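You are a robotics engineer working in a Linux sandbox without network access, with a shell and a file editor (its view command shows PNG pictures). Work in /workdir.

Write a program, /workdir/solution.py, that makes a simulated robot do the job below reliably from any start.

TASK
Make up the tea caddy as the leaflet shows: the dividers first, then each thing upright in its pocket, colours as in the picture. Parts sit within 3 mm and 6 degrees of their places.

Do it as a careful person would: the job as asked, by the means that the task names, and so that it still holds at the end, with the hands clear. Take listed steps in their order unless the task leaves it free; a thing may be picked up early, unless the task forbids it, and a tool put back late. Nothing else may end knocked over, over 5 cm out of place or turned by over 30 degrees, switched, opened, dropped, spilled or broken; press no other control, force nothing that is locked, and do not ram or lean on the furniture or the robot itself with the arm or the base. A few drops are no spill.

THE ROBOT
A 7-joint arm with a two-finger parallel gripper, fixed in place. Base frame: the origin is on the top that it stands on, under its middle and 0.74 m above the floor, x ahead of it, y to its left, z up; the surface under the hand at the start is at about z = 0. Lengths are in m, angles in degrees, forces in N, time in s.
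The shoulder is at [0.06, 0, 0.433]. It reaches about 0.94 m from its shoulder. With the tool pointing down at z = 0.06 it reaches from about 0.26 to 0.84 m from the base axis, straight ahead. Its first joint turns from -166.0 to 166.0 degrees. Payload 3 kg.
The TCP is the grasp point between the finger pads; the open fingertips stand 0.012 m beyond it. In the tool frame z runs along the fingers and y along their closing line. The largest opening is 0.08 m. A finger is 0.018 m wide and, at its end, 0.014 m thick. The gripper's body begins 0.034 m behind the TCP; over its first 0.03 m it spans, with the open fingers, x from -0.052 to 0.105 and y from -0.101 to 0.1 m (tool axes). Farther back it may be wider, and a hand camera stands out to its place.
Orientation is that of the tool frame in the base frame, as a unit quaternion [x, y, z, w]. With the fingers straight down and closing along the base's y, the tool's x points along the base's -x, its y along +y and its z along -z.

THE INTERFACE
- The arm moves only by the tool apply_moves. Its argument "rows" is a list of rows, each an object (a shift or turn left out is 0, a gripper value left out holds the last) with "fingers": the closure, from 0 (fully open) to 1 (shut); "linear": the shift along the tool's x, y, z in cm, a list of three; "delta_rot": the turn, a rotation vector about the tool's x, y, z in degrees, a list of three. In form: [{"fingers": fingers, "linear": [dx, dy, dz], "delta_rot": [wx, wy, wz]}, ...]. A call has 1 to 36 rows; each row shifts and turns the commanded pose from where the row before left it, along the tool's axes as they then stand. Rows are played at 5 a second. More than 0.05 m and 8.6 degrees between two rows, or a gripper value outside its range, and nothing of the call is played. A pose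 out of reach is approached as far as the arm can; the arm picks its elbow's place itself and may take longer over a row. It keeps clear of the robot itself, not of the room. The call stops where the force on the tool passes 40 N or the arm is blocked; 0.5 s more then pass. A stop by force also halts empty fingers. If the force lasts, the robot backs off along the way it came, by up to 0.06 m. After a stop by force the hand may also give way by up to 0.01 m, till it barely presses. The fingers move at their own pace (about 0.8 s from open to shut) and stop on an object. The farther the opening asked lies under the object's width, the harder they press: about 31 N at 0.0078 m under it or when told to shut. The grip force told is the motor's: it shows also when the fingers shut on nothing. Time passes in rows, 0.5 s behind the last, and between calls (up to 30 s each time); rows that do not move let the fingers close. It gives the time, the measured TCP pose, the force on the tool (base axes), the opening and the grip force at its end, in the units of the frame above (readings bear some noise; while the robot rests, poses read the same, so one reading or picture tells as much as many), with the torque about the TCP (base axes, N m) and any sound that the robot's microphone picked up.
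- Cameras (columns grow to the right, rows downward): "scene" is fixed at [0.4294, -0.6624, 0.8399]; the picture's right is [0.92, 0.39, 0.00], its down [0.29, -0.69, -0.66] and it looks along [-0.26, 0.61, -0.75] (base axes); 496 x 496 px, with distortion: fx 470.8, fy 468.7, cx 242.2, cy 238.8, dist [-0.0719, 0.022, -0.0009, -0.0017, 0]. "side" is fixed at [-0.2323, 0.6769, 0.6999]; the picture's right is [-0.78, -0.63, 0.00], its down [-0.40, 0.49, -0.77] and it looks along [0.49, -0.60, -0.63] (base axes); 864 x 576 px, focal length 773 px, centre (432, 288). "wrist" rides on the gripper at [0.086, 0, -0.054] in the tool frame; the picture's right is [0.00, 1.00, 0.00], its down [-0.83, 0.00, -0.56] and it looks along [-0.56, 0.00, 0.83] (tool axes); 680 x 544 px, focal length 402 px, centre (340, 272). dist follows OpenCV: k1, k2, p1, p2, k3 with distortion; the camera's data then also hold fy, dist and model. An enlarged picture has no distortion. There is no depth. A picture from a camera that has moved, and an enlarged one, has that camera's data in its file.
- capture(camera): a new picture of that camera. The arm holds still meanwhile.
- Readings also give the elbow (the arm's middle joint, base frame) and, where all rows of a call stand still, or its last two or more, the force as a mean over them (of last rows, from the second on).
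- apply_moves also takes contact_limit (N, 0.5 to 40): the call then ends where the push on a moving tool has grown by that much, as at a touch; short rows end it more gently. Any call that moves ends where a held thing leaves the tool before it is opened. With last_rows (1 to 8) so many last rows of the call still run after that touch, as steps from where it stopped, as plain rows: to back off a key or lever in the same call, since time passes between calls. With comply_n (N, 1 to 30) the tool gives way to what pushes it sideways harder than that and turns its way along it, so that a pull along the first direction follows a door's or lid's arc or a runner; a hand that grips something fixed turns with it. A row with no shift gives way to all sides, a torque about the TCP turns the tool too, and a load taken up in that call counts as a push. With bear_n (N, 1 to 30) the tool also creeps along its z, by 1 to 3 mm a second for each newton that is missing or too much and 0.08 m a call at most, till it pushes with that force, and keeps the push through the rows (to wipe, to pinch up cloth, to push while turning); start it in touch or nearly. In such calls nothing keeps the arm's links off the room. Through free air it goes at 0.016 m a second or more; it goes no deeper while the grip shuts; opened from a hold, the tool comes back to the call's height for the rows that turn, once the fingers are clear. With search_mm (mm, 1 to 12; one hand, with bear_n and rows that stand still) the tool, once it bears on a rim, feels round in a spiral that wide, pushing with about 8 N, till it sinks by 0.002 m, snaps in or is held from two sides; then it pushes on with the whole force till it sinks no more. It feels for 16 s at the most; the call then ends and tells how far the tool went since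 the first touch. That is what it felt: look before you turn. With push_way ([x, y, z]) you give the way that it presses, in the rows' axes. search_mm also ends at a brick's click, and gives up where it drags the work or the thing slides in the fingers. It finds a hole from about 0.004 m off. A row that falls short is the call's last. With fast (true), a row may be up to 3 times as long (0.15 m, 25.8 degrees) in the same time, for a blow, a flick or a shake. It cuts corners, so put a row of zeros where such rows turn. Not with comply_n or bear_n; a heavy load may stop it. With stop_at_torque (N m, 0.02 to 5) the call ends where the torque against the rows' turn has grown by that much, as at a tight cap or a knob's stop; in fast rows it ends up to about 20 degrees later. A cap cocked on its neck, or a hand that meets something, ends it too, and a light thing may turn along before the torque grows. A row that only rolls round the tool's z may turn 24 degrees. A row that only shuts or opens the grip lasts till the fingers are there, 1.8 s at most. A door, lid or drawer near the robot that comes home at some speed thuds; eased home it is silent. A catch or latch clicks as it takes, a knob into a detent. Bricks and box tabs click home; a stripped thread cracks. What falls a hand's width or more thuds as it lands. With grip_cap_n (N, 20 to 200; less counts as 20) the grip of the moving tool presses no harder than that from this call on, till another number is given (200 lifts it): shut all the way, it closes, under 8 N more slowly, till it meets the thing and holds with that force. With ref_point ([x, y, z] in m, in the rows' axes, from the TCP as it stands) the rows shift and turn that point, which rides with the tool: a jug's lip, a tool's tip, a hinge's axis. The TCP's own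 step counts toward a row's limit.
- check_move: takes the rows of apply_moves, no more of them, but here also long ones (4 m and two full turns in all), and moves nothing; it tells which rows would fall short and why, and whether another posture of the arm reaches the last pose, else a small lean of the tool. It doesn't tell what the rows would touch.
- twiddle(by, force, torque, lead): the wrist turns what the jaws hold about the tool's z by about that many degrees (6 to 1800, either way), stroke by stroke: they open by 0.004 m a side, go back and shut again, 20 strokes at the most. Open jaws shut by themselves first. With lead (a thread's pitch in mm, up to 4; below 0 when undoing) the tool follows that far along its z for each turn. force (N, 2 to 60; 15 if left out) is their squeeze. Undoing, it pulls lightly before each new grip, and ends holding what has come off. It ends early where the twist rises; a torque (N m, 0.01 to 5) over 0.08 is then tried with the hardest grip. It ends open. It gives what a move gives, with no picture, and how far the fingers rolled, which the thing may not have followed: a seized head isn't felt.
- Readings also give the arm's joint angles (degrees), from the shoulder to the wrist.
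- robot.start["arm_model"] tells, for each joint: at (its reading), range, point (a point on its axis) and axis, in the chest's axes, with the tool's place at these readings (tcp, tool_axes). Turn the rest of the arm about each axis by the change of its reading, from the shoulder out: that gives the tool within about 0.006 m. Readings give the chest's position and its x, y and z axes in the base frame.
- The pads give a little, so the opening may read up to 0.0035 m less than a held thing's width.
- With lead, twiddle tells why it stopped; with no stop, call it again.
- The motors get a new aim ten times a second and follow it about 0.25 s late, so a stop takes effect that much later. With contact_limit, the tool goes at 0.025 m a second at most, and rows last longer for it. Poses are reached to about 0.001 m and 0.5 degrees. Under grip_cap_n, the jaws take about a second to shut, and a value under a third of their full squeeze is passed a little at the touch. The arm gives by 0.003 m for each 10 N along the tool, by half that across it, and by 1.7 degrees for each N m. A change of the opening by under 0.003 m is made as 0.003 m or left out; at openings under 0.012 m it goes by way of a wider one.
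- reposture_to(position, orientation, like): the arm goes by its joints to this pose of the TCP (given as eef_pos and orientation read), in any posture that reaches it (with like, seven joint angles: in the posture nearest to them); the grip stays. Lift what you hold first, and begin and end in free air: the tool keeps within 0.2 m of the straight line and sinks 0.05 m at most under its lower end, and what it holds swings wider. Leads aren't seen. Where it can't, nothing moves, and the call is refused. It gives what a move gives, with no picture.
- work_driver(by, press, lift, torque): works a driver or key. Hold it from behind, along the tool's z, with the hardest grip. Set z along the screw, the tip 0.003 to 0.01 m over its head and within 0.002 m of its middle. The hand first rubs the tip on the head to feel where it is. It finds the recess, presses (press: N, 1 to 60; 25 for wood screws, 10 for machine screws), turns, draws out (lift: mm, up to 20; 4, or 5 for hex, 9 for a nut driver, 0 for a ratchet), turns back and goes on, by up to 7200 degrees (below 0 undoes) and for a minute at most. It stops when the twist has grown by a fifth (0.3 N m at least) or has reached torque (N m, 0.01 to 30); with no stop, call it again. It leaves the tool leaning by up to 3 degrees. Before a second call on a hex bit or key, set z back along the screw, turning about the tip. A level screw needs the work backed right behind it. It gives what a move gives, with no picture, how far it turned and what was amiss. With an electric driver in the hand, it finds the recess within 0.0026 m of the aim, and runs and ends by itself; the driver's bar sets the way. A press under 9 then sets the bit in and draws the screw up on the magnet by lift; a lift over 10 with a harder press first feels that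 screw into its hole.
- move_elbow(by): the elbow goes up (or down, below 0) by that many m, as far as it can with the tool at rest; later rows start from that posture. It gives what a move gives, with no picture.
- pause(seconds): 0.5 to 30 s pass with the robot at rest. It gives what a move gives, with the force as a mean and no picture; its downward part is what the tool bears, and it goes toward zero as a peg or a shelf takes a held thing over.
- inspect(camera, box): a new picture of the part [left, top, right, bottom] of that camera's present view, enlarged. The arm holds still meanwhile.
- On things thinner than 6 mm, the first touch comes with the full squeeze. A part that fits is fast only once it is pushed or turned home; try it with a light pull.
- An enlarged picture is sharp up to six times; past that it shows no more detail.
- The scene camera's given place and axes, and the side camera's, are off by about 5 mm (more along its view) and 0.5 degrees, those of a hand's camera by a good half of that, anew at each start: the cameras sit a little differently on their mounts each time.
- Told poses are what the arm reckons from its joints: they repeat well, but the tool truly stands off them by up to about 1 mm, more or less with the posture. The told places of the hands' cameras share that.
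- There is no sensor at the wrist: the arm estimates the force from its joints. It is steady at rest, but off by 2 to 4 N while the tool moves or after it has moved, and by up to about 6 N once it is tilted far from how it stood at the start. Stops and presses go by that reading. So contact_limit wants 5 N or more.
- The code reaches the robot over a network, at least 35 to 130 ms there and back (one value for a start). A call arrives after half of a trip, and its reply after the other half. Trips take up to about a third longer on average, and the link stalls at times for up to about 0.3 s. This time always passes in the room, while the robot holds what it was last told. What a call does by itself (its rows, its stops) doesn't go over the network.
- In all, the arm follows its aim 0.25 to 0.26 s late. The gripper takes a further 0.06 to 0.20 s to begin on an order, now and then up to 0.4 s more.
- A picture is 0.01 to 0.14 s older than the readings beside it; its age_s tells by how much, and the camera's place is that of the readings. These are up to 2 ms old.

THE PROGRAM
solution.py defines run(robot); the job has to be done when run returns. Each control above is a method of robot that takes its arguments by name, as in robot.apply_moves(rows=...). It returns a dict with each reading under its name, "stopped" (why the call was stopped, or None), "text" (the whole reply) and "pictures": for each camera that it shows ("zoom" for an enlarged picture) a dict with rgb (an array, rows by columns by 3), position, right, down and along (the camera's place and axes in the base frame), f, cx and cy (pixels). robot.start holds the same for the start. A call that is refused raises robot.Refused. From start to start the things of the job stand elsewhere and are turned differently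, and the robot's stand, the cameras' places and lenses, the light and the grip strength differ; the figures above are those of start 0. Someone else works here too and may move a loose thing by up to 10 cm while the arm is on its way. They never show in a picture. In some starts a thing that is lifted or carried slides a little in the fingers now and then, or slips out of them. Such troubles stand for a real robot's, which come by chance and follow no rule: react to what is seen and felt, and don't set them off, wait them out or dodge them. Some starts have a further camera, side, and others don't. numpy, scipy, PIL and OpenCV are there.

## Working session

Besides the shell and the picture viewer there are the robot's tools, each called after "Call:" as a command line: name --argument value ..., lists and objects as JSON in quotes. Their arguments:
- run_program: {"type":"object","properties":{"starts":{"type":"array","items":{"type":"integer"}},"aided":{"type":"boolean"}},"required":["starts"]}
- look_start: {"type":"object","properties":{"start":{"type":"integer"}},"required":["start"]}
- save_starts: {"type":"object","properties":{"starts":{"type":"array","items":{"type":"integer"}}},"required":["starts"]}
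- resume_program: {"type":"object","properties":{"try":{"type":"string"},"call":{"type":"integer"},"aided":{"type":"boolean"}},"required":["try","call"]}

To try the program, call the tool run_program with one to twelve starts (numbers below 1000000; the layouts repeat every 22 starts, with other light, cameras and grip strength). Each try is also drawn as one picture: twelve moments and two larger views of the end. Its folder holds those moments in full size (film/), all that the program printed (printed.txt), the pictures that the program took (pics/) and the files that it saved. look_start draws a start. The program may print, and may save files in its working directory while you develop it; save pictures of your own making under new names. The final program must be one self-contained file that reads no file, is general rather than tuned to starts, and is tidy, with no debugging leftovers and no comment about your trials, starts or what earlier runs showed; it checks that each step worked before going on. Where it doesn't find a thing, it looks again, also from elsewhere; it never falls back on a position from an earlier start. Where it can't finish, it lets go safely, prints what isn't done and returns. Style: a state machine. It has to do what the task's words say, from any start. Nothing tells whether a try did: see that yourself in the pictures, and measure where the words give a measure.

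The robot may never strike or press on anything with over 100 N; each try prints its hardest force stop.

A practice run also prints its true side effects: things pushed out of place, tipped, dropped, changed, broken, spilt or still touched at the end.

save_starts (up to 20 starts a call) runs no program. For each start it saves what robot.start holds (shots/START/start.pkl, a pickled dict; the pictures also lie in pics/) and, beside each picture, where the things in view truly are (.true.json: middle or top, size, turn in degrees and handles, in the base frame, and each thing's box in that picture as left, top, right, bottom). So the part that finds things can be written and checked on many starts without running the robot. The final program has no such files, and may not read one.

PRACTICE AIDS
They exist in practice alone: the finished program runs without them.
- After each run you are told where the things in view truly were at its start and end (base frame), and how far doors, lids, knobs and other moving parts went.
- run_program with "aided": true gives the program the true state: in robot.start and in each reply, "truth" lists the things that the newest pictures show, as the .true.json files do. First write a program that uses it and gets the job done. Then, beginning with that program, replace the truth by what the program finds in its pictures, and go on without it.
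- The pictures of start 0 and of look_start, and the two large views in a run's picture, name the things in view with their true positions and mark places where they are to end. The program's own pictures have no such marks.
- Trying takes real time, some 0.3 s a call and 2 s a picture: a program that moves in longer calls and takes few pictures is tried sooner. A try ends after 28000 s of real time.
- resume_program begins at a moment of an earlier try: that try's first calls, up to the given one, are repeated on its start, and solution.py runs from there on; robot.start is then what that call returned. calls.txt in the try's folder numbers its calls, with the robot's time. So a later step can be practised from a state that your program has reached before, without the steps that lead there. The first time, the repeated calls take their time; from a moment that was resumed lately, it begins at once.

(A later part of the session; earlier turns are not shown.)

View /workdir/runs/028_start113/film.png

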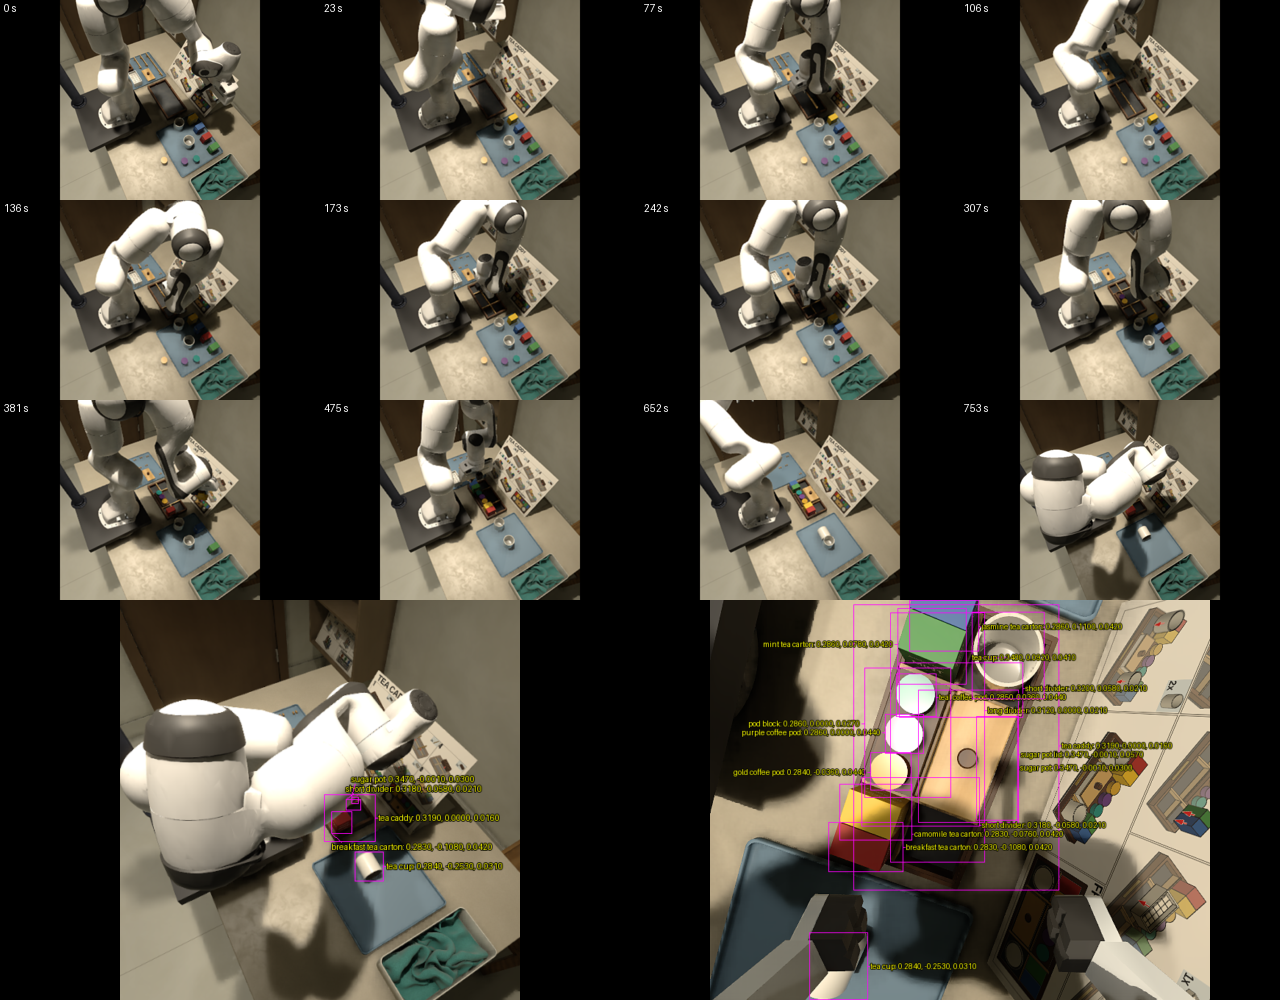

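```bash
cd /workdir; cp -r src old/src_v5; cat src/00_head* src/20_shapes*
```

```text
"""Makes up the tea caddy as its leaflet shows.

Things are found and measured in the pictures of the hand camera, by fitting
the edges of their shapes.  A state machine takes each of them through
locate, grasp, carry, insert and verify.  Lengths are in m, angles in degrees.
"""
from dataclasses import dataclass, field, replace
from enum import Enum, auto
from functools import cache, cached_property
from itertools import chain, compress, pairwise
from typing import NamedTuple

import cv2
import numpy as np
from scipy import linalg, ndimage
from scipy.spatial.transform import Rotation

MM = 0.001
X, Y, Z = np.eye(3)


# ---------------------------------------------------------------- geometry

def turn(axis, degrees):
    """Rotation matrices about the x (0), y (1) or z (2) axis."""
    angle = np.radians(np.asarray(degrees, float))
    i, j = (axis + 1) % 3, (axis + 2) % 3
    out = np.zeros(angle.shape + (3, 3))
    out[..., axis, axis] = 1
    out[..., i, i] = out[..., j, j] = np.cos(angle)
    out[..., j, i] = np.sin(angle)
    out[..., i, j] = -np.sin(angle)
    return out


def frame(position=(0, 0, 0), rotation=np.eye(3)):
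    out = np.eye(4)
    out[:3, :3], out[:3, 3] = rotation, position
    return out


def flat(x, y, z, yaw=0.0):
    return frame((x, y, z), turn(2, yaw))


def twist(six):
    """The frame of a shift and a rotation vector (radians)."""
    return frame(six[:3], Rotation.from_rotvec(six[3:]).as_matrix())


def inverse(pose):
    return frame(-pose[:3, :3].T @ pose[:3, 3], pose[:3, :3].T)


def moved(pose, points):
    return np.asarray(points) @ pose[:3, :3].T + pose[:3, 3]


def shifted(pose, offset):
    return frame(pose[:3, 3] + offset, pose[:3, :3])


def yaw_of(pose):
    return np.degrees(np.arctan2(pose[1, 0], pose[0, 0]))


def tilt_of(pose):
    return np.degrees(np.arccos(np.clip(pose[2, 2], -1, 1)))


def wrapped(degrees, period=360.0):
    return (degrees + period / 2) % period - period / 2


def distance(a, b):
    """Shift and turn between two poses."""
    cosine = (np.trace(a[:3, :3].T @ b[:3, :3]) - 1) / 2
    return np.linalg.norm(a[:3, 3] - b[:3, 3]), np.degrees(np.arccos(np.clip(cosine, -1, 1)))


def unit(vectors):
    return vectors / np.maximum(np.linalg.norm(vectors, axis=-1, keepdims=True), 1e-12)


def lattice(*axes):
    return np.stack(np.meshgrid(*axes, indexing="ij"), -1).reshape(-1, len(axes))


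def pointing_down(position, yaw, lean=0.0):
    """A tool pose; at yaw 0 the camera is on the -x side, and a lean raises it."""
    return frame(position, turn(2, yaw) @ turn(1, 180 + lean))


@dataclass
class Solid:
    """A box, or a cylinder about its z axis, to keep clear of."""
    pose: np.ndarray
    half: tuple
    round: bool = False

    def gap(self, points):
        local = (points - self.pose[:3, 3]) @ self.pose[:3, :3]
        if self.round:
            over = np.stack([np.hypot(local[..., 0], local[..., 1]) - self.half[0],
                             np.abs(local[..., 2]) - self.half[2]], -1)
        else:
            over = np.abs(local) - self.half
        return np.linalg.norm(np.maximum(over, 0), axis=-1) + np.minimum(over.max(-1), 0)


def placed(pose, solids):
    return [Solid(pose @ solid.pose, solid.half, solid.round) for solid in solids]


def least_gap(solids, points):
    gap = np.full(points.shape[:-1], 1.0)
    for solid in solids:
        gap = np.minimum(gap, solid.gap(points))
    return gap


def box_points(low, high, step):
    """Points all over the faces of a box."""
    axes = [np.linspace(a, b, max(2, int(np.ceil((b - a) / step)) + 1)) for a, b in zip(low, high)]
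    points = lattice(*axes)
    return points[(np.isclose(points, low) | np.isclose(points, high)).any(1)]


# ------------------------------------------------------------------ shapes

class Colour(NamedTuple):
    hue: float
    spread: float
    least_saturation: float
    most_saturation: float = 1.0

    def matches(self, hsv):
        return ((np.abs(wrapped(hsv[..., 0] - self.hue)) <= self.spread)
                & (hsv[..., 1] >= self.least_saturation) & (hsv[..., 1] <= self.most_saturation))


RED, YELLOW, GOLD = Colour(3, 14, 0.3), Colour(47, 13, 0.35), Colour(41, 13, 0.25)
GREEN, TEAL, BLUE, PURPLE = Colour(116, 25, 0.2), Colour(168, 22, 0.18), Colour(220, 13, 0.25), Colour(290, 35, 0.07)
BROWN, BAMBOO, WHITE, ANY = Colour(23, 15, 0.1), Colour(40, 10.5, 0.17), Colour(0, 180, 0, 0.35), Colour(0, 180, 0)

EDGE = np.dtype([("point", float, 3), ("tangent", float, 3), ("normals", float, (2, 3)), ("colour", float, 4),
                 ("length", float), ("bevel", float), ("trust", float), ("concave", bool), ("outline", bool)])
CREASE_TRUST = 0.35


def rectangle(length, width):
    return np.array([(-1, -1), (1, -1), (1, 1), (-1, 1)]) * (length / 2, width / 2)


class Shape:
    """The edges and the bulk of a thing, given in mm from the middle of its foot.

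    It looks the same after a turn by its period; a round thing's period is 0.
    Its gaps are spots on an off-centre slot or notch, which tell how it faces.
    It is tinted if the thing's colour shows up to its edges.
    """

    def __init__(self, size, period, bevel=0.0, face=None, tinted=True):
        self.size, self.period, self.bevel, self.tinted = np.array(size) * MM, period, bevel * MM, tinted
        self.corners = np.c_[rectangle(*size[:2]), np.zeros(4)] * MM
        upper = self.corners + (face or size[2]) * MM * Z
        self.sides = [upper[:2], upper[1:3]] if period else []
        self.edges = np.zeros(0, EDGE)
        self.barrels, self.solids = [], []
        self.gaps, self.gap_axis = [], X

    def add(self, points, tangents, first, second, length, trust=1.0, concave=False):
        """Points on an edge, with the outward normals of the two faces that meet there."""
        edges = np.zeros(len(points), EDGE)
        edges["point"], edges["tangent"], edges["length"] = points * MM, tangents, length * MM
        edges["normals"][:, 0], edges["normals"][:, 1] = first, second
        edges["bevel"], edges["trust"], edges["concave"] = 0 if concave else self.bevel, trust, concave
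        self.edges = np.r_[self.edges, edges]
        return self

    def line(self, start, end, first, second, step=4.0, concave=False):
        span = np.subtract(end, start)
        length = np.linalg.norm(span)
        count = max(3, round(length / step))
        shares = np.linspace(0, 1, count + 2)[1:-1]
        return self.add(start + np.outer(shares, span), span / length, first, second, length / count, 1.0, concave)

    def prism(self, corners, low, high, axes=np.eye(3), hollow=False):
        """A polygon, counterclockwise in the first two axes, drawn out along the third as a body or a cavity."""
        corners, way = np.asarray(corners, float), -1 if hollow else 1
        runs = unit(np.roll(corners, -1, 0) - corners)
        normals = way * runs[:, ::-1] * (1, -1) @ axes[:2]
        for index, corner in enumerate(corners @ axes[:2]):
            following = corners[(index + 1) % len(corners)] @ axes[:2]
            for level, side in ((high, 1), (low, -1)):
                self.line(corner + level * axes[2], following + level * axes[2], normals[index], side * axes[2])
            self.line(corner + low * axes[2], corner + high * axes[2], normals[index - 1], normals[index],
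                      concave=normals[index - 1] @ (following - corner) > 0)
        return self

    def ring(self, diameter, z, x=0.0, top=True, hollow=False, trust=1.0):
        count = round(np.pi * diameter / 3.5)
        turns = turn(2, np.arange(count) * 360 / count)
        return self.add(turns @ X * diameter / 2 + (x, 0, z), turns @ Y, turns @ (-X if hollow else X),
                        Z if top else -Z, np.pi * diameter / count, trust)

    def bulk(self, low, high):
        low, high = np.minimum(low, high) * MM, np.maximum(low, high) * MM
        self.solids.append(Solid(frame((low + high) / 2), (high - low) / 2))
        return self

    def box(self, length, width, foot, top):
        return self.prism(rectangle(length, width), foot, top).bulk((-length / 2, -width / 2, foot),
                                                                    (length / 2, width / 2, top))

    def barrel(self, diameter, foot, top, trust=1.0):
        self.barrels.append((diameter / 2 * MM, foot * MM, top * MM, trust))
        half = np.array([diameter, diameter, top - foot]) / 2 * MM
        self.solids.append(Solid(frame((0, 0, (foot + top) / 2 * MM)), half, round=True))
        return self

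    def walls(self, outer, inner, floor, top):
        """The bulk of an open box."""
        for side in (-0.5, 0.5):
            self.bulk((side * inner[0], -outer[1] / 2, 0), (side * outer[0], outer[1] / 2, top))
            self.bulk((-outer[0] / 2, side * inner[1], 0), (outer[0] / 2, side * outer[1], top))
        return self.bulk((-outer[0] / 2, -outer[1] / 2, 0), (outer[0] / 2, outer[1] / 2, floor))

    @cached_property
    def skin(self):
        """Points just under the top faces, where the thing's colour shows best."""
        points = []
        for solid in self.solids[:4]:
            spots = lattice([-0.6, 0, 0.6], [-0.55, 0.55], [0.9]) if solid.round else lattice(
                [-0.9, -0.3, 0.3, 0.9], [-0.4, 0.4], [0.9])
            points.append(moved(solid.pose, spots[:, [1, 0, 2] if solid.half[1] > solid.half[0] else [0, 1, 2]]
                                * solid.half))
        points = np.vstack(points)
        return points if len(points) <= 16 else points[::2]

    def edges_from(self, eye):
        """The edges that face an eye, each where its bevel shows, and the outlines of the barrels."""
        sight = unit(eye - self.edges["point"])
        turned = np.einsum("nkj,nj->nk", self.edges["normals"], sight)
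        edges, outward = self.edges.copy(), self.edges["normals"].sum(1)
        edges["outline"] = (turned.min(1) < 0) & ~edges["concave"]
        grazed = unit(np.cross(edges["tangent"], sight))
        grazed *= np.sign((grazed * outward).sum(1, keepdims=True))
        edges["point"] += edges["bevel"][:, None] * (np.where(edges["outline"][:, None], grazed, unit(outward)) - outward)
        edges["trust"] = np.minimum(edges["trust"] * np.where(edges["outline"], 1, CREASE_TRUST), 1)
        found = [edges[np.where(edges["outline"], turned.max(1) > 0, turned.min(1) > 0.04)]]
        away = np.hypot(*eye[:2])
        for radius, foot, top, trust in self.barrels:
            heights = np.arange(foot + 3 * MM, top - 2 * MM, 4 * MM)
            for side in (-1, 1) if away > 1.3 * radius else ():
                outward = turn(2, np.degrees(np.arctan2(eye[1], eye[0]) + side * np.arccos(radius / away))) @ X
                found.append(np.array([(radius * outward + height * Z, Z, (outward, outward), ANY,
                                        4 * MM, 0, trust, False, True) for height in heights], EDGE))
        return np.concatenate(found)


@dataclass
class Model:
    """A coloured shape, with the models that ride on it and their poses in its frame.

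    Its edges are too dark to use up to the height to which it is sunk.
    """
    shape: Shape
    colour: Colour
    riders: list = ()
    sunk: float = -np.inf

    @property
    def solids(self):
        return self.shape.solids + [solid for rider, seat in self.riders for solid in placed(seat, rider.solids)]

    def edges_from(self, eye):
        own = self.shape.edges_from(eye)
        own["colour"] = self.colour if self.shape.tinted else ANY
        found = [own[own["point"][:, 2] > self.sunk]]
        for rider, seat in self.riders:
            edges = rider.edges_from(moved(inverse(seat), eye))
            edges["point"] = moved(seat, edges["point"])
            edges["tangent"], edges["normals"] = edges["tangent"] @ seat[:3, :3].T, edges["normals"] @ seat[:3, :3].T
            found.append(edges)
        return np.concatenate(found)


SLOT_X, SLOT_Y, SLOT_WIDTH, SLOT_DEPTH = 58.0, 7.5, 6.0, 4.0
FLOOR, RIM = 10.0, 32.0
HOLE_PITCH, HOLE_FLOOR = 35.5, 18.0
LID_PLUG = 7.0


def slotted(start, end, middles, depth):
    """The corners along one side of a polygon, with slots that go so deep to its right."""
    start, along = np.array(start, float), unit(np.subtract(end, start))
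    corners = [start]
    for middle in middles:
        for run, out in ((-0.5, 0), (-0.5, 1), (0.5, 1), (0.5, 0)):
            corners.append((start + end) / 2 + (middle + run * SLOT_WIDTH) * along + out * depth * along[::-1] * (1, -1))
    return corners


def caddy_shape():
    """Its x runs to the right and its y to the back, seen from the brass plate."""
    shape = Shape((268, 137, RIM), 360, bevel=0.3).prism(rectangle(268, 137), FLOOR - 1, RIM)
    inner, slots = rectangle(250, 119), ((-SLOT_X, SLOT_X), (SLOT_Y,), (-SLOT_X, SLOT_X), (-SLOT_Y,))
    shape.prism([corner for side in range(4) for corner in
                 slotted(inner[side], inner[(side + 1) % 4], slots[side], SLOT_DEPTH)], FLOOR, RIM, hollow=True)
    shape.walls((268, 137), (250, 119), FLOOR, RIM)
    for side in (-1, 1):
        across = SLOT_Y + np.array([-1, 0, 1])
        shape.gaps += [lattice([side * 125.2], across, [17, 21, 25, 29]) * MM,
                       lattice(side * np.array([126.3, 127, 127.7]), across, [RIM]) * MM]
    shape.gap_axis = Y
    return shape


def divider_shape(length, notches_under=(), notches_over=()):
    shape, end = Shape((length, 5, 22), 360 if notches_under else 180, bevel=0.5), length / 2
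    corners = (slotted((-end, 0), (end, 0), notches_under, -11) + [(end, 0)]
               + slotted((end, 22), (-end, 22), notches_over, -11) + [(-end, 22)])
    shape.prism(corners, -2.5, 2.5, np.array([X, Z, Y]))
    shape.edges["trust"][shape.edges["tangent"] @ Y > 0.9] /= CREASE_TRUST
    stops = [-end] + [x + side * SLOT_WIDTH / 2 for x in notches_under + notches_over for side in (-1, 1)] + [end]
    for index, (a, b) in enumerate(pairwise(stops)):
        shape.bulk((a, -2.5, 11 if index % 2 and notches_under else 0), (b, 2.5, 11 if index % 2 and notches_over else 22))
    shape.gaps = [lattice(x + np.array([-1, 0, 1]), [y], [2.5, 4.5, 6.5, 8.5]) * MM
                  for x in notches_under for y in (-2.5, 2.5)]
    return shape


def block_shape():
    shape = Shape((109.6, 48, 34), 180, bevel=0.2).box(109.6, 48, 0, 34)
    for x in (-HOLE_PITCH, 0, HOLE_PITCH):
        shape.ring(32.2, 34, x, hollow=True)
    return shape


def leaflet_shape():
    """A board that leans back by 30 degrees from its foot, on a stand."""
    corners = np.array([(-210, 0, 4), (210, 0, 4), (210, 150, 264), (-210, 150, 264)])
    shape, front = Shape((420, 195, 265), 360), turn(0, 60) @ Z
    for start, end in zip(corners, np.roll(corners, -1, 0)):
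        outward = np.cross(unit(end - start), front)
        shape.line(start, end, unit(outward + 9 * front), unit(outward - 9 * front), 12)
    shape.sides = [corners[:2] * MM, corners[2:] * MM]
    shape.solids.append(Solid(frame((0, 0.101, 0.119), turn(0, 60)), (0.21, 0.15, 0.03)))
    return shape


CADDY = caddy_shape()
LONG_DIVIDER = divider_shape(257, notches_over=(-SLOT_X, SLOT_X))
SHORT_DIVIDER = divider_shape(126, notches_under=(SLOT_Y,))
DIVIDERS = LONG_DIVIDER, SHORT_DIVIDER
BLOCK = block_shape()
POD = (Shape((34, 34, 32), 0, tinted=False).ring(33.7, 32)
       .barrel(30.8, 0, 30.5, trust=0.5).barrel(33.7, 30.5, 32))
CARTON = Shape((31, 48, 64), 180, bevel=0.4).box(31, 48, 0, 64)
POT = (Shape((108, 58, 40), 180, bevel=0.5).prism(rectangle(108, 57.8), 0, 40)
       .prism(rectangle(100, 50), 26, 40, hollow=True).walls((108, 58), (100, 50), 26, 40))
LID = (Shape((108, 58, 28), 180, bevel=0.5, face=11).box(108, 58, LID_PLUG, 11)
       .ring(15.8, 28, trust=0.5).barrel(17.8, 11, 27, trust=0.5))
CUP = (Shape((57, 57, 62), 0, bevel=0.5).ring(57, 62).ring(50.8, 62, hollow=True).ring(55, 0, top=False)
       .barrel(56.5, 0, 61.5))
LEAFLET = leaflet_shape()
TUB = Shape((260, 132, 63), 180, tinted=False).prism(rectangle(260, 132), 61, 62).bulk((-130, -66, 0), (130, 66, 62))
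```

```bash
cd /workdir && cat src/30_vision* src/40_detect*
```

```text
# ------------------------------------------------------------ edge fitting

MOUNT = frame(CAMERA_AT, turn(1, -34.2) @ turn(2, 90))
PADS = frame(FINGERTIP / 2 * Z)
CHROMA_GAIN = 2.0
FAINT_EDGE = 0.08
SURPRISE = 0.005
FEWEST_POINTS = 8


def finger_solids(gap, margin=0.0):
    """The fingers in the tool frame: each has a straight tip and a slanting shank."""
    solids = []
    for side in (-1, 1):
        solids.append(Solid(frame((0, side * (gap + FINGER_THICKNESS) / 2, 0.003)),
                            np.array([0.009, 0.007, 0.009]) + margin))
        solids.append(Solid(frame((0, side * (gap / 2 + 0.0135), -0.021), turn(0, side * 23)),
                            np.array([0.0105, 0.0075, 0.019]) + margin))
    return solids


def vivid(rgb):
    return CHROMA_GAIN * rgb - (CHROMA_GAIN - 1) * rgb.mean(-1, keepdims=True)


def hidden(eye, points, solids):
    """Which points have one of the solids between them and the eye."""
    blocked = np.zeros(len(points), bool)
    if not len(points):
        return blocked
    axis = unit(points.mean(0) - eye)
    cone = np.arccos(np.clip((unit(points - eye) @ axis).min(), -1, 1))
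    middles = np.array([solid.pose[:3, 3] for solid in solids]) - eye
    sizes = np.linalg.norm([solid.half for solid in solids], axis=1) / np.linalg.norm(middles, axis=1)
    near = np.arccos(np.clip(unit(middles) @ axis, -1, 1)) < cone + np.where(sizes < 1, np.arcsin(sizes.clip(0, 1)), 4)
    for solid in compress(solids, near):
        back = inverse(solid.pose)
        start = moved(back, eye)
        ray = moved(back, points) - start
        ray[np.abs(ray) < 1e-9] = 1e-9
        half = np.maximum(np.asarray(solid.half) - 0.8 * MM, 0.2 * MM)
        low, high = (-half - start) / ray, (half - start) / ray
        enter, leave = np.minimum(low, high).max(1), np.maximum(low, high).min(1)
        if solid.round:
            square = (ray[:, :2] ** 2).sum(1)
            middle = -(ray[:, :2] @ start[:2]) / square
            reach = np.sqrt(np.maximum(middle ** 2 - (start[:2] @ start[:2] - half[0] ** 2) / square, 0))
            enter, leave = np.maximum(enter, middle - reach), np.minimum(leave, middle + reach)
        blocked |= (enter < leave) & (enter < 1) & (leave > 0)
    return blocked


class View:
    """A picture of the hand camera, with the tool pose that it was taken from."""

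    def __init__(self, picture, tool, gap, mount):
        self.image = np.ascontiguousarray(picture["rgb"]).astype(np.float32)
        self.focal = picture["f"]
        self.centre = np.array([picture["cx"], picture["cy"]]) - 0.5
        self.size = np.array(self.image.shape[1::-1])
        self.tool, self.gap, self.mount = tool, gap, mount
        self.load = []

    @property
    def camera(self):
        return self.tool @ self.mount

    @cached_property
    def features(self):
        return Features(self)

    def project(self, points):
        """Pixels and depths."""
        local = moved(inverse(self.camera), points)
        depth = np.maximum(local[..., 2], 1e-3)
        return self.focal * local[..., :2] / depth[..., None] + self.centre, depth

    def sample(self, pixels):
        return cv2.remap(self.image, pixels.astype(np.float32), None, cv2.INTER_LINEAR, None, cv2.BORDER_REPLICATE)

    def sees(self, points, solids=(), margin=1.5 * MM):
        pixels, depth = self.project(points)
        seen = ((pixels > 3) & (pixels < self.size - 4)).all(1) & (depth > 0.02)
        fingers = placed(self.tool, finger_solids(self.gap, margin))
        seen[seen] = ~hidden(self.camera[:3, 3], points[seen], fingers + self.load + list(solids))
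        return seen


class Trace:
    """The picture across each edge point of a model that a view should show, and where it has edges.

    An edge is worth more if it is clear and has the thing's colour on its inner side only.
    """

    STEP = 0.5

    def __init__(self, view, model, pose, others, reach):
        camera = view.camera
        edges = model.edges_from(moved(inverse(pose), camera[:3, 3]))
        points = moved(pose, edges["point"])
        plane = np.cross(unit(points - camera[:3, 3]), edges["tangent"] @ pose[:3, :3].T)
        seen = view.sees(points, placed(pose, model.solids) + list(others)) & (np.linalg.norm(plane, axis=1) > 0.3)
        self.edges, self.points, self.count = edges[seen], points[seen], seen.sum()
        if self.count < FEWEST_POINTS:
            return
        outward = self.edges["normals"].sum(1) @ pose[:3, :3].T
        plane = plane[seen] * np.where((plane[seen] * outward).sum(1, keepdims=True) < 0, -1, 1)
        self.pixels, depth = view.project(self.points)
        across = plane @ camera[:3, :2]
        self.scale = view.focal / depth
        self.slope = plane / np.linalg.norm(across, axis=1, keepdims=True) * self.scale[:, None]
        self.weights = self.edges["length"] * self.edges["trust"]
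        self.error = np.hypot(0.7, (0.25 * MM + np.where(self.edges["outline"], 0, 0.5 * self.edges["bevel"])) * self.scale)
        self.read(view, Colour(*self.edges["colour"].T[..., None]), unit(across), reach)

    def read(self, view, colour, across, reach):
        """Finds the maxima of the contrast along the lines across the edge points, going outward."""
        millimetre = np.median(self.scale) * MM / self.STEP
        strip = 3 + int(0.8 * millimetre)
        span = int(np.clip(reach / MM * millimetre, 6, 240))
        offsets = np.arange(-span - strip - 2, span + strip + 3) * self.STEP
        line = self.pixels[:, None] + offsets[:, None] * across[:, None]
        along = (across[:, ::-1] * (1, -1) * (0.35 * self.edges["length"] * self.scale)[:, None])[:, None]
        profile = sum(view.sample(line + share * along) for share in np.linspace(-1, 1, 7)) / 7
        profile = ndimage.gaussian_filter1d(profile, 1.0, axis=1)
        step = np.linalg.norm(np.gradient(vivid(profile), axis=1), axis=2) * 2
        alike = ndimage.uniform_filter1d(colour.matches(cv2.cvtColor(profile, cv2.COLOR_RGB2HSV)) * 1.0, strip, axis=1)
        inner, outer = (np.roll(alike, side * (2 + strip // 2), axis=1) for side in (1, -1))
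        outline = self.edges["outline"][:, None]
        fitting = 0.2 + 0.8 * np.where(outline, inner, np.maximum(inner, outer))
        merit = step * fitting * (1 - 0.6 * outer * outline)
        rank = merit / np.maximum(ndimage.maximum_filter1d(merit, 11 + 2 * int(millimetre), axis=1), 1e-6)
        light = ndimage.uniform_filter1d(profile.mean(2), 9, axis=1)
        contrast = np.maximum(step - np.quantile(step, 0.3), 0) / (light + 14)
        left, right = np.roll(step, 1, axis=1), np.roll(step, -1, axis=1)
        top = (step >= left) & (step > right)
        fraction = np.where(top, 0.5 * (left - right) / np.minimum(left - 2 * step + right, -1e-6), 0)
        inside = np.abs(offsets) <= span * self.STEP
        self.places = (offsets + self.STEP * fraction)[:, inside]
        self.worth = (top * fitting * rank ** 1.5 * contrast ** 2 / (contrast ** 2 + FAINT_EDGE ** 2))[:, inside]

    def lever(self, pivot):
        """How the edge points move across their edges when they are shifted, or turned about a pivot."""
        return np.hstack([self.slope, np.cross(self.points - pivot, self.slope)])

    def match(self, shifts, width):
        """For each edge point shifted so, the place of the picture's edge that suits it best and how well it does."""
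        merit = self.worth * np.exp(-0.5 * ((self.places - shifts[:, None]) / (width * self.error)[:, None]) ** 2)
        best = np.arange(self.count), merit.argmax(1)
        return self.places[best], merit[best]

    def shares(self, lever):
        """Weights for the edge points under which the few that alone fix a way of moving count too."""
        lever = lever / self.error[:, None]
        normal = (lever.T * self.weights) @ lever
        leverage = self.weights * (lever * np.linalg.solve(normal + 0.01 * np.eye(6), lever.T).T).sum(1)
        return (self.weights / self.weights.sum() + leverage / leverage.sum()) / 2


def nudged(pose, six):
    """A pose shifted, and turned about its own origin, in the base axes."""
    return frame(pose[:3, 3] + six[:3], Rotation.from_rotvec(six[3:]).as_matrix() @ pose[:3, :3])


def nudge_between(start, end):
    return np.r_[end[:3, 3] - start[:3, 3], Rotation.from_matrix(end[:3, :3] @ start[:3, :3].T).as_rotvec()]


def between(start, end, share):
    return nudged(start, nudge_between(start, end) * share)


def doubt(shift, rise, tilt, spin):
    """The covariance of a nudge, from its spreads in mm and degrees."""
    return np.diag(np.r_[np.array([shift, shift, rise]) * MM, np.radians([tilt, tilt, spin])] ** 2)


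@dataclass
class Sighting:
    """A pose fitted to one picture, with the normal equations of a further nudge."""
    view: View
    pose: np.ndarray
    normal: np.ndarray
    moment: np.ndarray
    support: float
    length: float


def likely_nudges(trace, lever, root, shares):
    """Searches the three most doubtful ways that a shape may have moved for the best matches."""
    _, sizes, ways = np.linalg.svd(lever @ root * np.sqrt(shares)[:, None], full_matrices=False)
    steps = np.maximum(3.5 * sizes[:3], 1)
    steps = np.ceil(steps * min(1, np.cbrt(3e5 / trace.count / steps.prod()))).astype(int)
    axes = [np.linspace(-2.8, 2.8, 2 * count + 1) for count in steps]
    grid = lattice(*axes)
    nudges = grid @ ways[:3] @ root.T
    blur = max(0.8, 1.3 * (sizes[:3] / steps).max(), np.median(trace.error) / 2) / trace.STEP
    evidence = np.minimum(ndimage.gaussian_filter1d(trace.worth, blur, axis=1) * blur * 2.5, 1).astype(np.float32)
    middle = evidence.shape[1] // 2
    index = np.clip((nudges @ lever.T / trace.STEP + middle + 0.5).astype(int), 0, 2 * middle)
    score = evidence[np.arange(trace.count), index] @ shares - SURPRISE * (grid ** 2).sum(1)
    peaks = score == ndimage.maximum_filter(score.reshape([len(axis) for axis in axes]), 3).ravel()
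    peaks &= score > score.max() - 0.15
    return nudges[peaks][np.argsort(-score[peaks])[:6]]


def fit(view, model, guess, prior, others=()):
    """Fits a model to a picture, near a guess whose covariance is the prior."""
    root, stiffness, spread = np.linalg.cholesky(prior), np.linalg.inv(prior), np.sqrt(np.diag(prior))
    nothing = Sighting(view, guess, np.zeros((6, 6)), np.zeros(6), 0.0, 0.0)

    def settled(pose, widths):
        trace = Trace(view, model, pose, others, 2.5 * MM)
        if trace.count < FEWEST_POINTS:
            return nothing
        lever, back, change = trace.lever(pose[:3, 3]), nudge_between(pose, guess), np.zeros(6)
        for width in widths:
            places, found = trace.match(lever @ change, width)
            weighted = lever.T * found * trace.weights / (4 * MM) / trace.error ** 2
            normal, moment = weighted @ lever, weighted @ places
            change = np.linalg.solve(normal + stiffness, moment + stiffness @ back)
        found = trace.match(lever @ change, 1)[1]
        overall = found @ trace.shares(lever @ root)
        fixing = trace.weights[:, None] * (unit(trace.slope) @ pose[:3, :2]) ** 2
        support = (overall + ((found @ fixing + 4 * MM * overall) / (fixing.sum(0) + 4 * MM)).min()) / 2
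        return Sighting(view, nudged(pose, change), normal, moment - normal @ change, support, trace.weights.sum())

    def merit(sighting):
        change = nudge_between(guess, sighting.pose)
        return sighting.support - SURPRISE * change @ stiffness @ change

    reach = 3 * (spread[:3].max() + spread[3:].max() * model.shape.size.max() / 2) + MM
    wide = Trace(view, model, guess, others, reach)
    if wide.count < FEWEST_POINTS:
        return nothing
    lever = wide.lever(guess[:3, 3])
    starts = likely_nudges(wide, lever, root, wide.shares(lever @ root))
    best = max((settled(nudged(guess, start), (2.6, 2, 1.5, 1.2, 1)) for start in starts), key=merit)
    return settled(best.pose, (1.3, 1, 1))


def carried_along(origin, pose):
    """How a pose is nudged when it rides on a frame that is nudged about an origin."""
    out = np.eye(6)
    out[:3, 3:] = np.cross(np.eye(3), pose[:3, 3] - origin).T
    return out


def doubt_in_hand(tool, pose, spreads):
    """The covariance of a nudge of a held thing, from spreads in mm and degrees about the pads' axes."""
    change = carried_along((tool @ PADS)[:3, 3], pose) @ np.kron(np.diag([MM, np.radians(1)]), tool[:3, :3]) * spreads
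    return change @ change.T


def adjust(mount, sightings, poses, priors):
    """The camera's mount and the things' poses that agree best with the sightings of each thing."""
    views = list({id(s.view): s.view for group in sightings for s in group}.values())
    blocks = [doubt(3, 5, 0.35, 0.35)] + list(priors) + [doubt(0.4, 0.4, 0.05, 0.05)] * len(views)
    stiffness = linalg.block_diag(*map(np.linalg.inv, blocks))
    change, terms = np.zeros(len(stiffness)), []
    for index, (group, pose) in enumerate(zip(sightings, poses)):
        for seen in group:
            camera, link = seen.view.camera, np.zeros((6, len(change)))
            link[:, :6] = -carried_along(camera[:3, 3], pose) @ np.kron(np.eye(2), camera[:3, :3])
            link[:, 6 + 6 * index:][:, :6] = np.eye(6)
            link[:, 6 + 6 * (len(poses) + views.index(seen.view)):][:, :6] = -carried_along(camera[:3, 3], pose)
            terms.append((seen, link, nudge_between(pose, seen.pose)))
    for tolerance in (1e6, 1000, 300, 100, 50, 50):
        normal, moment = stiffness.copy(), np.zeros(len(change))
        for seen, link, offset in terms:
            miss = link @ change - offset
            trust = 1 / (1 + miss @ seen.normal @ miss / tolerance)
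            normal += trust * link.T @ seen.normal @ link
            moment += trust * link.T @ (seen.normal @ offset + seen.moment)
        change = np.linalg.solve(normal, moment)
    nudges = change.reshape(-1, 6)
    return mount @ twist(nudges[0]), [nudged(pose, six) for pose, six in zip(poses, nudges[1:])]


# --------------------------------------------------------------- detection

TRAY = 4 * MM


class Features:
    """What a search needs of a view: colours, straight lines and the directions of edges."""

    def __init__(self, view):
        self.view, self.masks = view, {}
        self.hsv = cv2.cvtColor(cv2.GaussianBlur(view.image, (0, 0), 0.8), cv2.COLOR_RGB2HSV)
        self.free = np.ones(self.hsv.shape[:2], np.uint8)
        for solid in placed(view.tool, finger_solids(view.gap, 2 * MM)):
            corners = view.project(moved(solid.pose, lattice(*[(-h, h) for h in solid.half])))[0]
            cv2.fillConvexPoly(self.free, cv2.convexHull(corners.astype(np.int32)), 0)
        self.free[[0, -1]] = self.free[:, [0, -1]] = 0

    @cached_property
    def grain(self):
        """Per pixel, a number whose angle is twice the gradient's and whose size nears 1 on a clear edge."""
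        smooth = cv2.GaussianBlur(vivid(self.view.image), (0, 0), 0.8)
        slope = (cv2.Sobel(smooth, -1, 1, 0) + 1j * cv2.Sobel(smooth, -1, 0, 1)) / 8
        doubled = (slope ** 2).sum(2)
        doubled /= np.abs(doubled) + (0.08 * (cv2.blur(smooth.mean(2), (5, 5)) + 18)) ** 2
        return ndimage.gaussian_filter(doubled, 0.7) * self.free

    @cached_property
    def segments(self):
        shades = (16 * np.sqrt(vivid(self.view.image).clip(0, 250))).astype(np.uint8)
        found = [cv2.createLineSegmentDetector().detect(shades[..., channel].copy())[0] for channel in (0, 2)]
        return np.vstack([np.empty((0, 2, 2))] + [ends.reshape(-1, 2, 2) for ends in found if ends is not None])

    def mask(self, colour):
        if colour not in self.masks:
            self.masks[colour] = colour.matches(self.hsv) * self.free
        return self.masks[colour]

    def ground(self, pixels, height):
        """Where the rays of these pixels meet a level plane."""
        camera = self.view.camera
        rays = (pixels - self.view.centre) / self.view.focal @ camera[:3, :2].T + camera[:3, 2]
        return camera[:2, 3] + rays[..., :2] * (camera[2, 3] - height) / np.maximum(-rays[..., 2:], 0.05)

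    def guesses(self, shape, colour, foot):
        """Rows of x, y and yaw that put a side of the shape on a line, or its round top on its colour."""
        if not shape.sides:
            rows, columns = np.nonzero(self.mask(colour)[::2, ::2])
            return np.c_[self.ground(2.0 * np.c_[columns, rows], foot + shape.size[2]), np.zeros(len(rows))]
        out = []
        for side in shape.sides:
            span, ends = side[1] - side[0], self.ground(self.segments, foot + side[0, 2])
            ends = np.vstack([ends, ends[:, ::-1]])
            run, length = ends[:, 1] - ends[:, 0], np.linalg.norm(span)
            spare = length - np.linalg.norm(run, axis=1)
            slides = np.arange(-length / 2, length / 2, max(2.5 * MM, length / 80))
            fitting = (spare > -0.15 * length) & (spare < 0.75 * length) & (length > 0.01)
            which, slide = np.nonzero((np.abs(slides) < np.abs(spare)[:, None] / 2 + 4 * MM) & fitting[:, None])
            yaws = np.degrees(np.arctan2(run[which, 1], run[which, 0]) - np.arctan2(span[1], span[0]))
            middles = ends[which].mean(1) + unit(run[which]) * slides[slide, None]
            out.append(np.c_[middles - (turn(2, yaws) @ side.mean(0))[:, :2], yaws])
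        return np.vstack(out)

    def pixels(self, guesses, points):
        """Where a shape's points show for each guess, as complex numbers."""
        yaws, (x, y, z) = np.radians(guesses[:, 2]), points.T
        terms = np.c_[guesses[:, :2], np.cos(yaws), np.sin(yaws), np.ones(len(yaws))].astype(np.float32)
        back, none = inverse(self.view.camera)[:3], np.zeros(len(points))
        one = none + 1
        world = np.array([[one, none, none, none], [none, one, none, none], [x, y, none, none],
                          [-y, x, none, none], [none, none, z, one]])
        across, down, depth = terms @ np.einsum("ij,tjp->itp", back, world).astype(np.float32)
        return (across + 1j * down) * (self.view.focal / np.maximum(depth, 1e-3)) + complex(*self.view.centre)

    def index(self, pixels):
        width, height = self.view.size
        return (pixels.imag + 0.5).clip(0, height - 1).astype(int), (pixels.real + 0.5).clip(0, width - 1).astype(int)

    def coloured(self, guesses, points, colour):
        """For each guess, the share of these points that have the colour."""
        index = self.index(self.pixels(guesses, points))
        return self.mask(colour)[index].sum(1) / np.maximum(self.free[index].sum(1), 0.5 * len(points))

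    def candidates(self, shape, colour, foot, allowed, count=3):
        """The poses, among the allowed, at which the picture looks most like the shape."""
        guesses = self.guesses(shape, colour, foot)
        points, tangents = shape.edges["point"] + foot * Z, shape.edges["tangent"]
        score = self.coloured(guesses, shape.skin + foot * Z, colour)
        upper = shape.edges["normals"][..., 2].max(1) > 0.3
        for axis, least in enumerate((0.55, 0.12)):
            guesses, score = guesses[score > least], score[score > least]
            group = np.flatnonzero(upper & (np.abs(tangents[:, axis]) > 0.45))
            group = group[::max(1, len(group) // 14)]
            pixels = self.pixels(guesses, points[group])
            along = np.conj(self.pixels(guesses, points[group] + 2 * MM * tangents[group]) - pixels)
            index = self.index(pixels)
            match = -(self.grain[index] * along ** 2).real / (np.abs(along) ** 2 + 1e-6)
            score *= 0.1 + np.maximum(match.sum(1), 0) / np.maximum(self.free[index].sum(1), 0.6 * len(group))
        order = np.argsort(-score)[:5000]
        guesses, out = guesses[order[(score[order] > 0.05) & allowed(guesses[order, :2])]], []
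        while len(guesses) and len(out) < count:
            out.append(flat(*guesses[0, :2], foot, guesses[0, 2]))
            guesses = guesses[np.linalg.norm(guesses[:, :2] - guesses[0, :2], axis=1) > 0.012]
        return out


def credit(sighting, shape, colour):
    """How much a sighting speaks for the thing being there; below 0 it speaks against it."""
    features, skin = sighting.view.features, moved(sighting.pose, shape.skin)
    index = features.index(features.pixels(np.zeros((1, 3)), skin))
    shown = features.free[index]
    share = features.mask(colour)[index].sum() / max(shown.sum(), 1)
    weight = min(1, 5 * sighting.length / (shape.edges["length"] @ shape.edges["trust"]), 2 * shown.mean())
    return (sighting.support * min(1, share / 0.85) - 0.35) * weight


def facing(sighting, shape, others):
    """Above 0 if the shape's gaps show where the sighting has them, below 0 if they show on the other side."""
    view, axis, total = sighting.view, shape.gap_axis, 0.0
    for gap in shape.gaps:
        strip = gap + np.array([-1, 0, 1])[:, None, None] * SLOT_WIDTH * MM * axis
        spots = moved(sighting.pose, np.vstack([strip, strip * (1 - 2 * axis)]))
        if view.sees(spots.reshape(-1, 3), placed(sighting.pose, shape.solids) + others).all():
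            colours = vivid(view.sample(view.project(spots)[0])).mean(1).reshape(2, 3, 3)
            here, opposite = np.linalg.norm(np.diff(colours, axis=1), axis=2).min(1)
            total += (here - opposite) / (colours.mean() + 18)
    return total


def detect(views, witnesses, model, others, allowed, drift):
    """The places where the views may show a thing, the best first, each as its credit and its sightings.

    The witnesses are further views that only confirm.  The drift is how many mm they all may disagree by.
    """
    found, shape, colour = [], model.shape, model.colour
    for view in views:
        for pose in view.features.candidates(shape, colour, TRAY / 2, allowed):
            if any(distance(pose, group[0].pose)[0] < (drift + 3) * MM for _, group in found):
                continue
            first = fit(view, model, pose, doubt(2, 2, 0.2, 2), others)
            if credit(first, shape, colour) > 0 and allowed(first.pose[None, :2, 3])[0]:
                group = [first] + [fit(other, model, first.pose, doubt(drift, 2, 0.2, 1), others)
                                   for other in views + witnesses if other is not view]
                credits = np.array([credit(sighting, shape, colour) for sighting in group])
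                found.append((credits.sum(), list(compress(group, credits > 0))))
    return sorted(found, key=lambda entry: -entry[0])
```

```bash
cd /workdir && sed -n 60,127p src/10_kin*; cat devr.py; sed -n 298,312p runs/028_start113/printed.txt
```

```text
    def link_gap(self, solids):
        """The room that the links leave to the solids and to the robot itself."""
        forearm = self.elbow[:, None] + np.linspace(0, 1, 6)[:, None] * (self.wrist - self.elbow)[:, None]
        flange = self.on_tool(np.outer([-0.14, -0.19, -0.24], Z))
        links = np.concatenate([forearm, flange], 1)
        outer = least_gap(solids + [STAND, MAST], links).min(1) - 0.075
        inner = least_gap(TRUNK, links[:, 4:]).min(1) - 0.06
        return np.minimum(outer, inner)


def inverse_kinematics(pose, step=8.0):
    """Joint angles that reach a tool pose, for a grid of values of the last joint."""
    q7 = np.arange(JOINT_RANGE[6, 0], JOINT_RANGE[6, 1], step)
    link6 = pose[:3, :3] @ turn(2, -q7)
    reach = pose[:3, 3] - link6 @ WRIST_TO_TCP - SHOULDER
    upper, fore = np.linalg.norm(UPPER_ARM), np.linalg.norm(FOREARM)
    bend = np.arctan2(UPPER_ARM[0], UPPER_ARM[2]) - np.arctan2(FOREARM[0], FOREARM[2])
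    found = []
    with np.errstate(invalid="ignore"):
        q4 = np.degrees(np.arccos(((reach ** 2).sum(1) - upper ** 2 - fore ** 2) / (2 * upper * fore)) + bend)
        in4 = turn(1, -q4) @ UPPER_ARM + FOREARM
        in6 = np.einsum("nij,ni->nj", link6, reach)
        spread = np.arccos(in4[:, 2] / np.hypot(in6[:, 0], in6[:, 2]))
        for side in (1, -1):
            q6 = np.degrees(np.arctan2(-in6[:, 0], in6[:, 2]) + side * spread)
            in5 = np.einsum("nij,nj->ni", turn(1, q6), in6)
            q5 = np.degrees(np.arctan2(in4[:, 1], in4[:, 0]) - np.arctan2(in5[:, 1], in5[:, 0]))
            link3 = link6 @ turn(1, -q6) @ turn(2, -q5) @ turn(1, -q4)
            for way in (1, -1):
                q1 = np.degrees(np.arctan2(way * link3[:, 1, 2], way * link3[:, 0, 2]))
                q2 = np.degrees(way * np.arccos(link3[:, 2, 2]))
                q3 = np.degrees(np.arctan2(way * link3[:, 2, 1], -way * link3[:, 2, 0]))
                found.append(np.stack([q1, q2, q3, q4, wrapped(q5), wrapped(q6), q7], 1))
        joints = np.vstack(found)
        return joints[((joints > JOINT_RANGE[:, 0]) & (joints < JOINT_RANGE[:, 1])).all(1)]


def followed(joints, goal, steps=6):
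    """Where these postures end if the tool goes straight to a pose by least joint motion."""
    joints = np.array(joints, float)
    for left in list(range(steps, 0, -1)) + [1]:
        now = Postures(joints)
        spin = Rotation.from_matrix(goal[:3, :3] @ now.rotation.transpose(0, 2, 1)).as_rotvec()
        error = np.hstack([goal[:3, 3] - now.tcp, spin]) / left
        jacobian = now.jacobian()
        normal = jacobian @ jacobian.transpose(0, 2, 1) + 1e-5 * np.eye(6)
        joints += np.degrees(np.einsum("nij,ni->nj", jacobian, np.linalg.solve(normal, error[..., None])[..., 0]))
    return joints


def good_postures(poses, solids):
    """Postures for the first pose from which the others can be followed, each with its cost."""
    joints = inverse_kinematics(poses[0])
    cost, now = np.zeros(len(joints)), joints
    for index, pose in enumerate(poses):
        if not len(joints):
            break
        now = followed(now, pose) if index else now
        arm = Postures(now)
        slack, gap = arm.slack(), arm.link_gap(solids)
        weakest = np.linalg.svd(arm.jacobian(), compute_uv=False)[:, -1]
        cost = np.maximum(cost, 12 * np.maximum(22 - slack, 0) + 3000 * np.maximum(0.04 - gap, 0)
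                          + 3000 * np.maximum(0.05 - weakest, 0) + 600 * np.maximum(0.58 - arm.elbow[:, 2], 0))
        keep = (slack > 3) & (gap > 0.005) & (np.abs(arm.tcp - pose[:3, 3]).max(1) < 2 * MM)
        joints, now, cost = joints[keep], now[keep], cost[keep]
    return joints, cost


from devv import *
import lib
def run_log(p):
    L=pickle.load(open(p+'/log.pkl','rb')); files=sorted(f for f in glob.glob(p+'/pics/*.png') if not os.path.basename(f).startswith('000'))
    files.sort(key=lambda f:int(os.path.basename(f).split('_')[0]))
    for l in L: l['file']=files[l['pic']-1]
    return {l['pic']:l for l in L}
def view_of(l,mount=None): return View(loadpic(l['file']),l['tool'],l['gap'],l['mount'] if mount is None else mount)
SHAPES={t.name:t.shape for t in Table().things}
def things_of(l,held=True):
    T=[[n,SHAPES[n],P] for n,P in l['poses'].items() if P is not None]
    if l['in_hand'] is not None:
        for t in T:
            if t[0]==l['part']: t[2]=l['tool']@l['in_hand']
    return T
def show(p,pics,name='v/s.png',cols=2,draw=True,gain=0.6,crop=None,up=1):
    L=run_log(p); ims=[]
    for k in pics:
        v=view_of(L[k]); im=overlay(v,things_of(L[k]) if draw else [],gain,up)
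        if crop: im=im[crop[1]*up:crop[3]*up,crop[0]*up:crop[2]*up]
        ims.append(im)
    grid(ims,cols,name,pics)

def table_of(l):
    T=Table()
    for t in T.things: t.loose_pose=l['poses'].get(t.name); t.facing=5
    for p in T.parts:
        if p.pose is not None and (p.holder is T.caddy or p.holder.seated): p.settle()
    return T
   plan left cup grip [ 0.  0. 65.] yaw 180 lean 12 cost 137 
APPROACH left cup #398 t=546 cpu=68 
   p140 left cup sup [0.67 0.67] len 415 moved [-0.17  0.36  0.53  0.  ] err [ 0.3   0.25 -0.62] yaw 0.00 tilt 0.14/0
   p141 left cup sup [0.55 0.55] len 417 moved [ 0.62  0.13 -0.15 -0.  ] err [ 0.89  0.38 -0.77] yaw 0.00 tilt 0.08/0
GRASP left cup #404 t=558 cpu=68 
   p143 held sup [0.56 0.56] gap 56.3 d [ 0.66 -0.35 -0.15  0.02  0.14  0.04] err [ 0.81 -0.12 -0.94] yaw 0.00 tilt 0.16/0
   #409 apply_moves stopped: stopped in row 5: the held thing left the tool; the commanded pose is now the measured one z=0.1584 F=[0.9, -2.5, -0.7] gap=0.0030
left cup: it did not come up
CHOOSE left cup #410 t=565 cpu=68 
FIND  #410 t=565 cpu=68 
CHOOSE  #454 t=625 cpu=76 
FIND  #454 t=625 cpu=76 
CHOOSE  #498 t=689 cpu=83 
   plan right cup grip [ 0.  0. 65.] yaw 120 lean 12 cost 200 
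APPROACH right cup #498 t=689 cpu=88 
```

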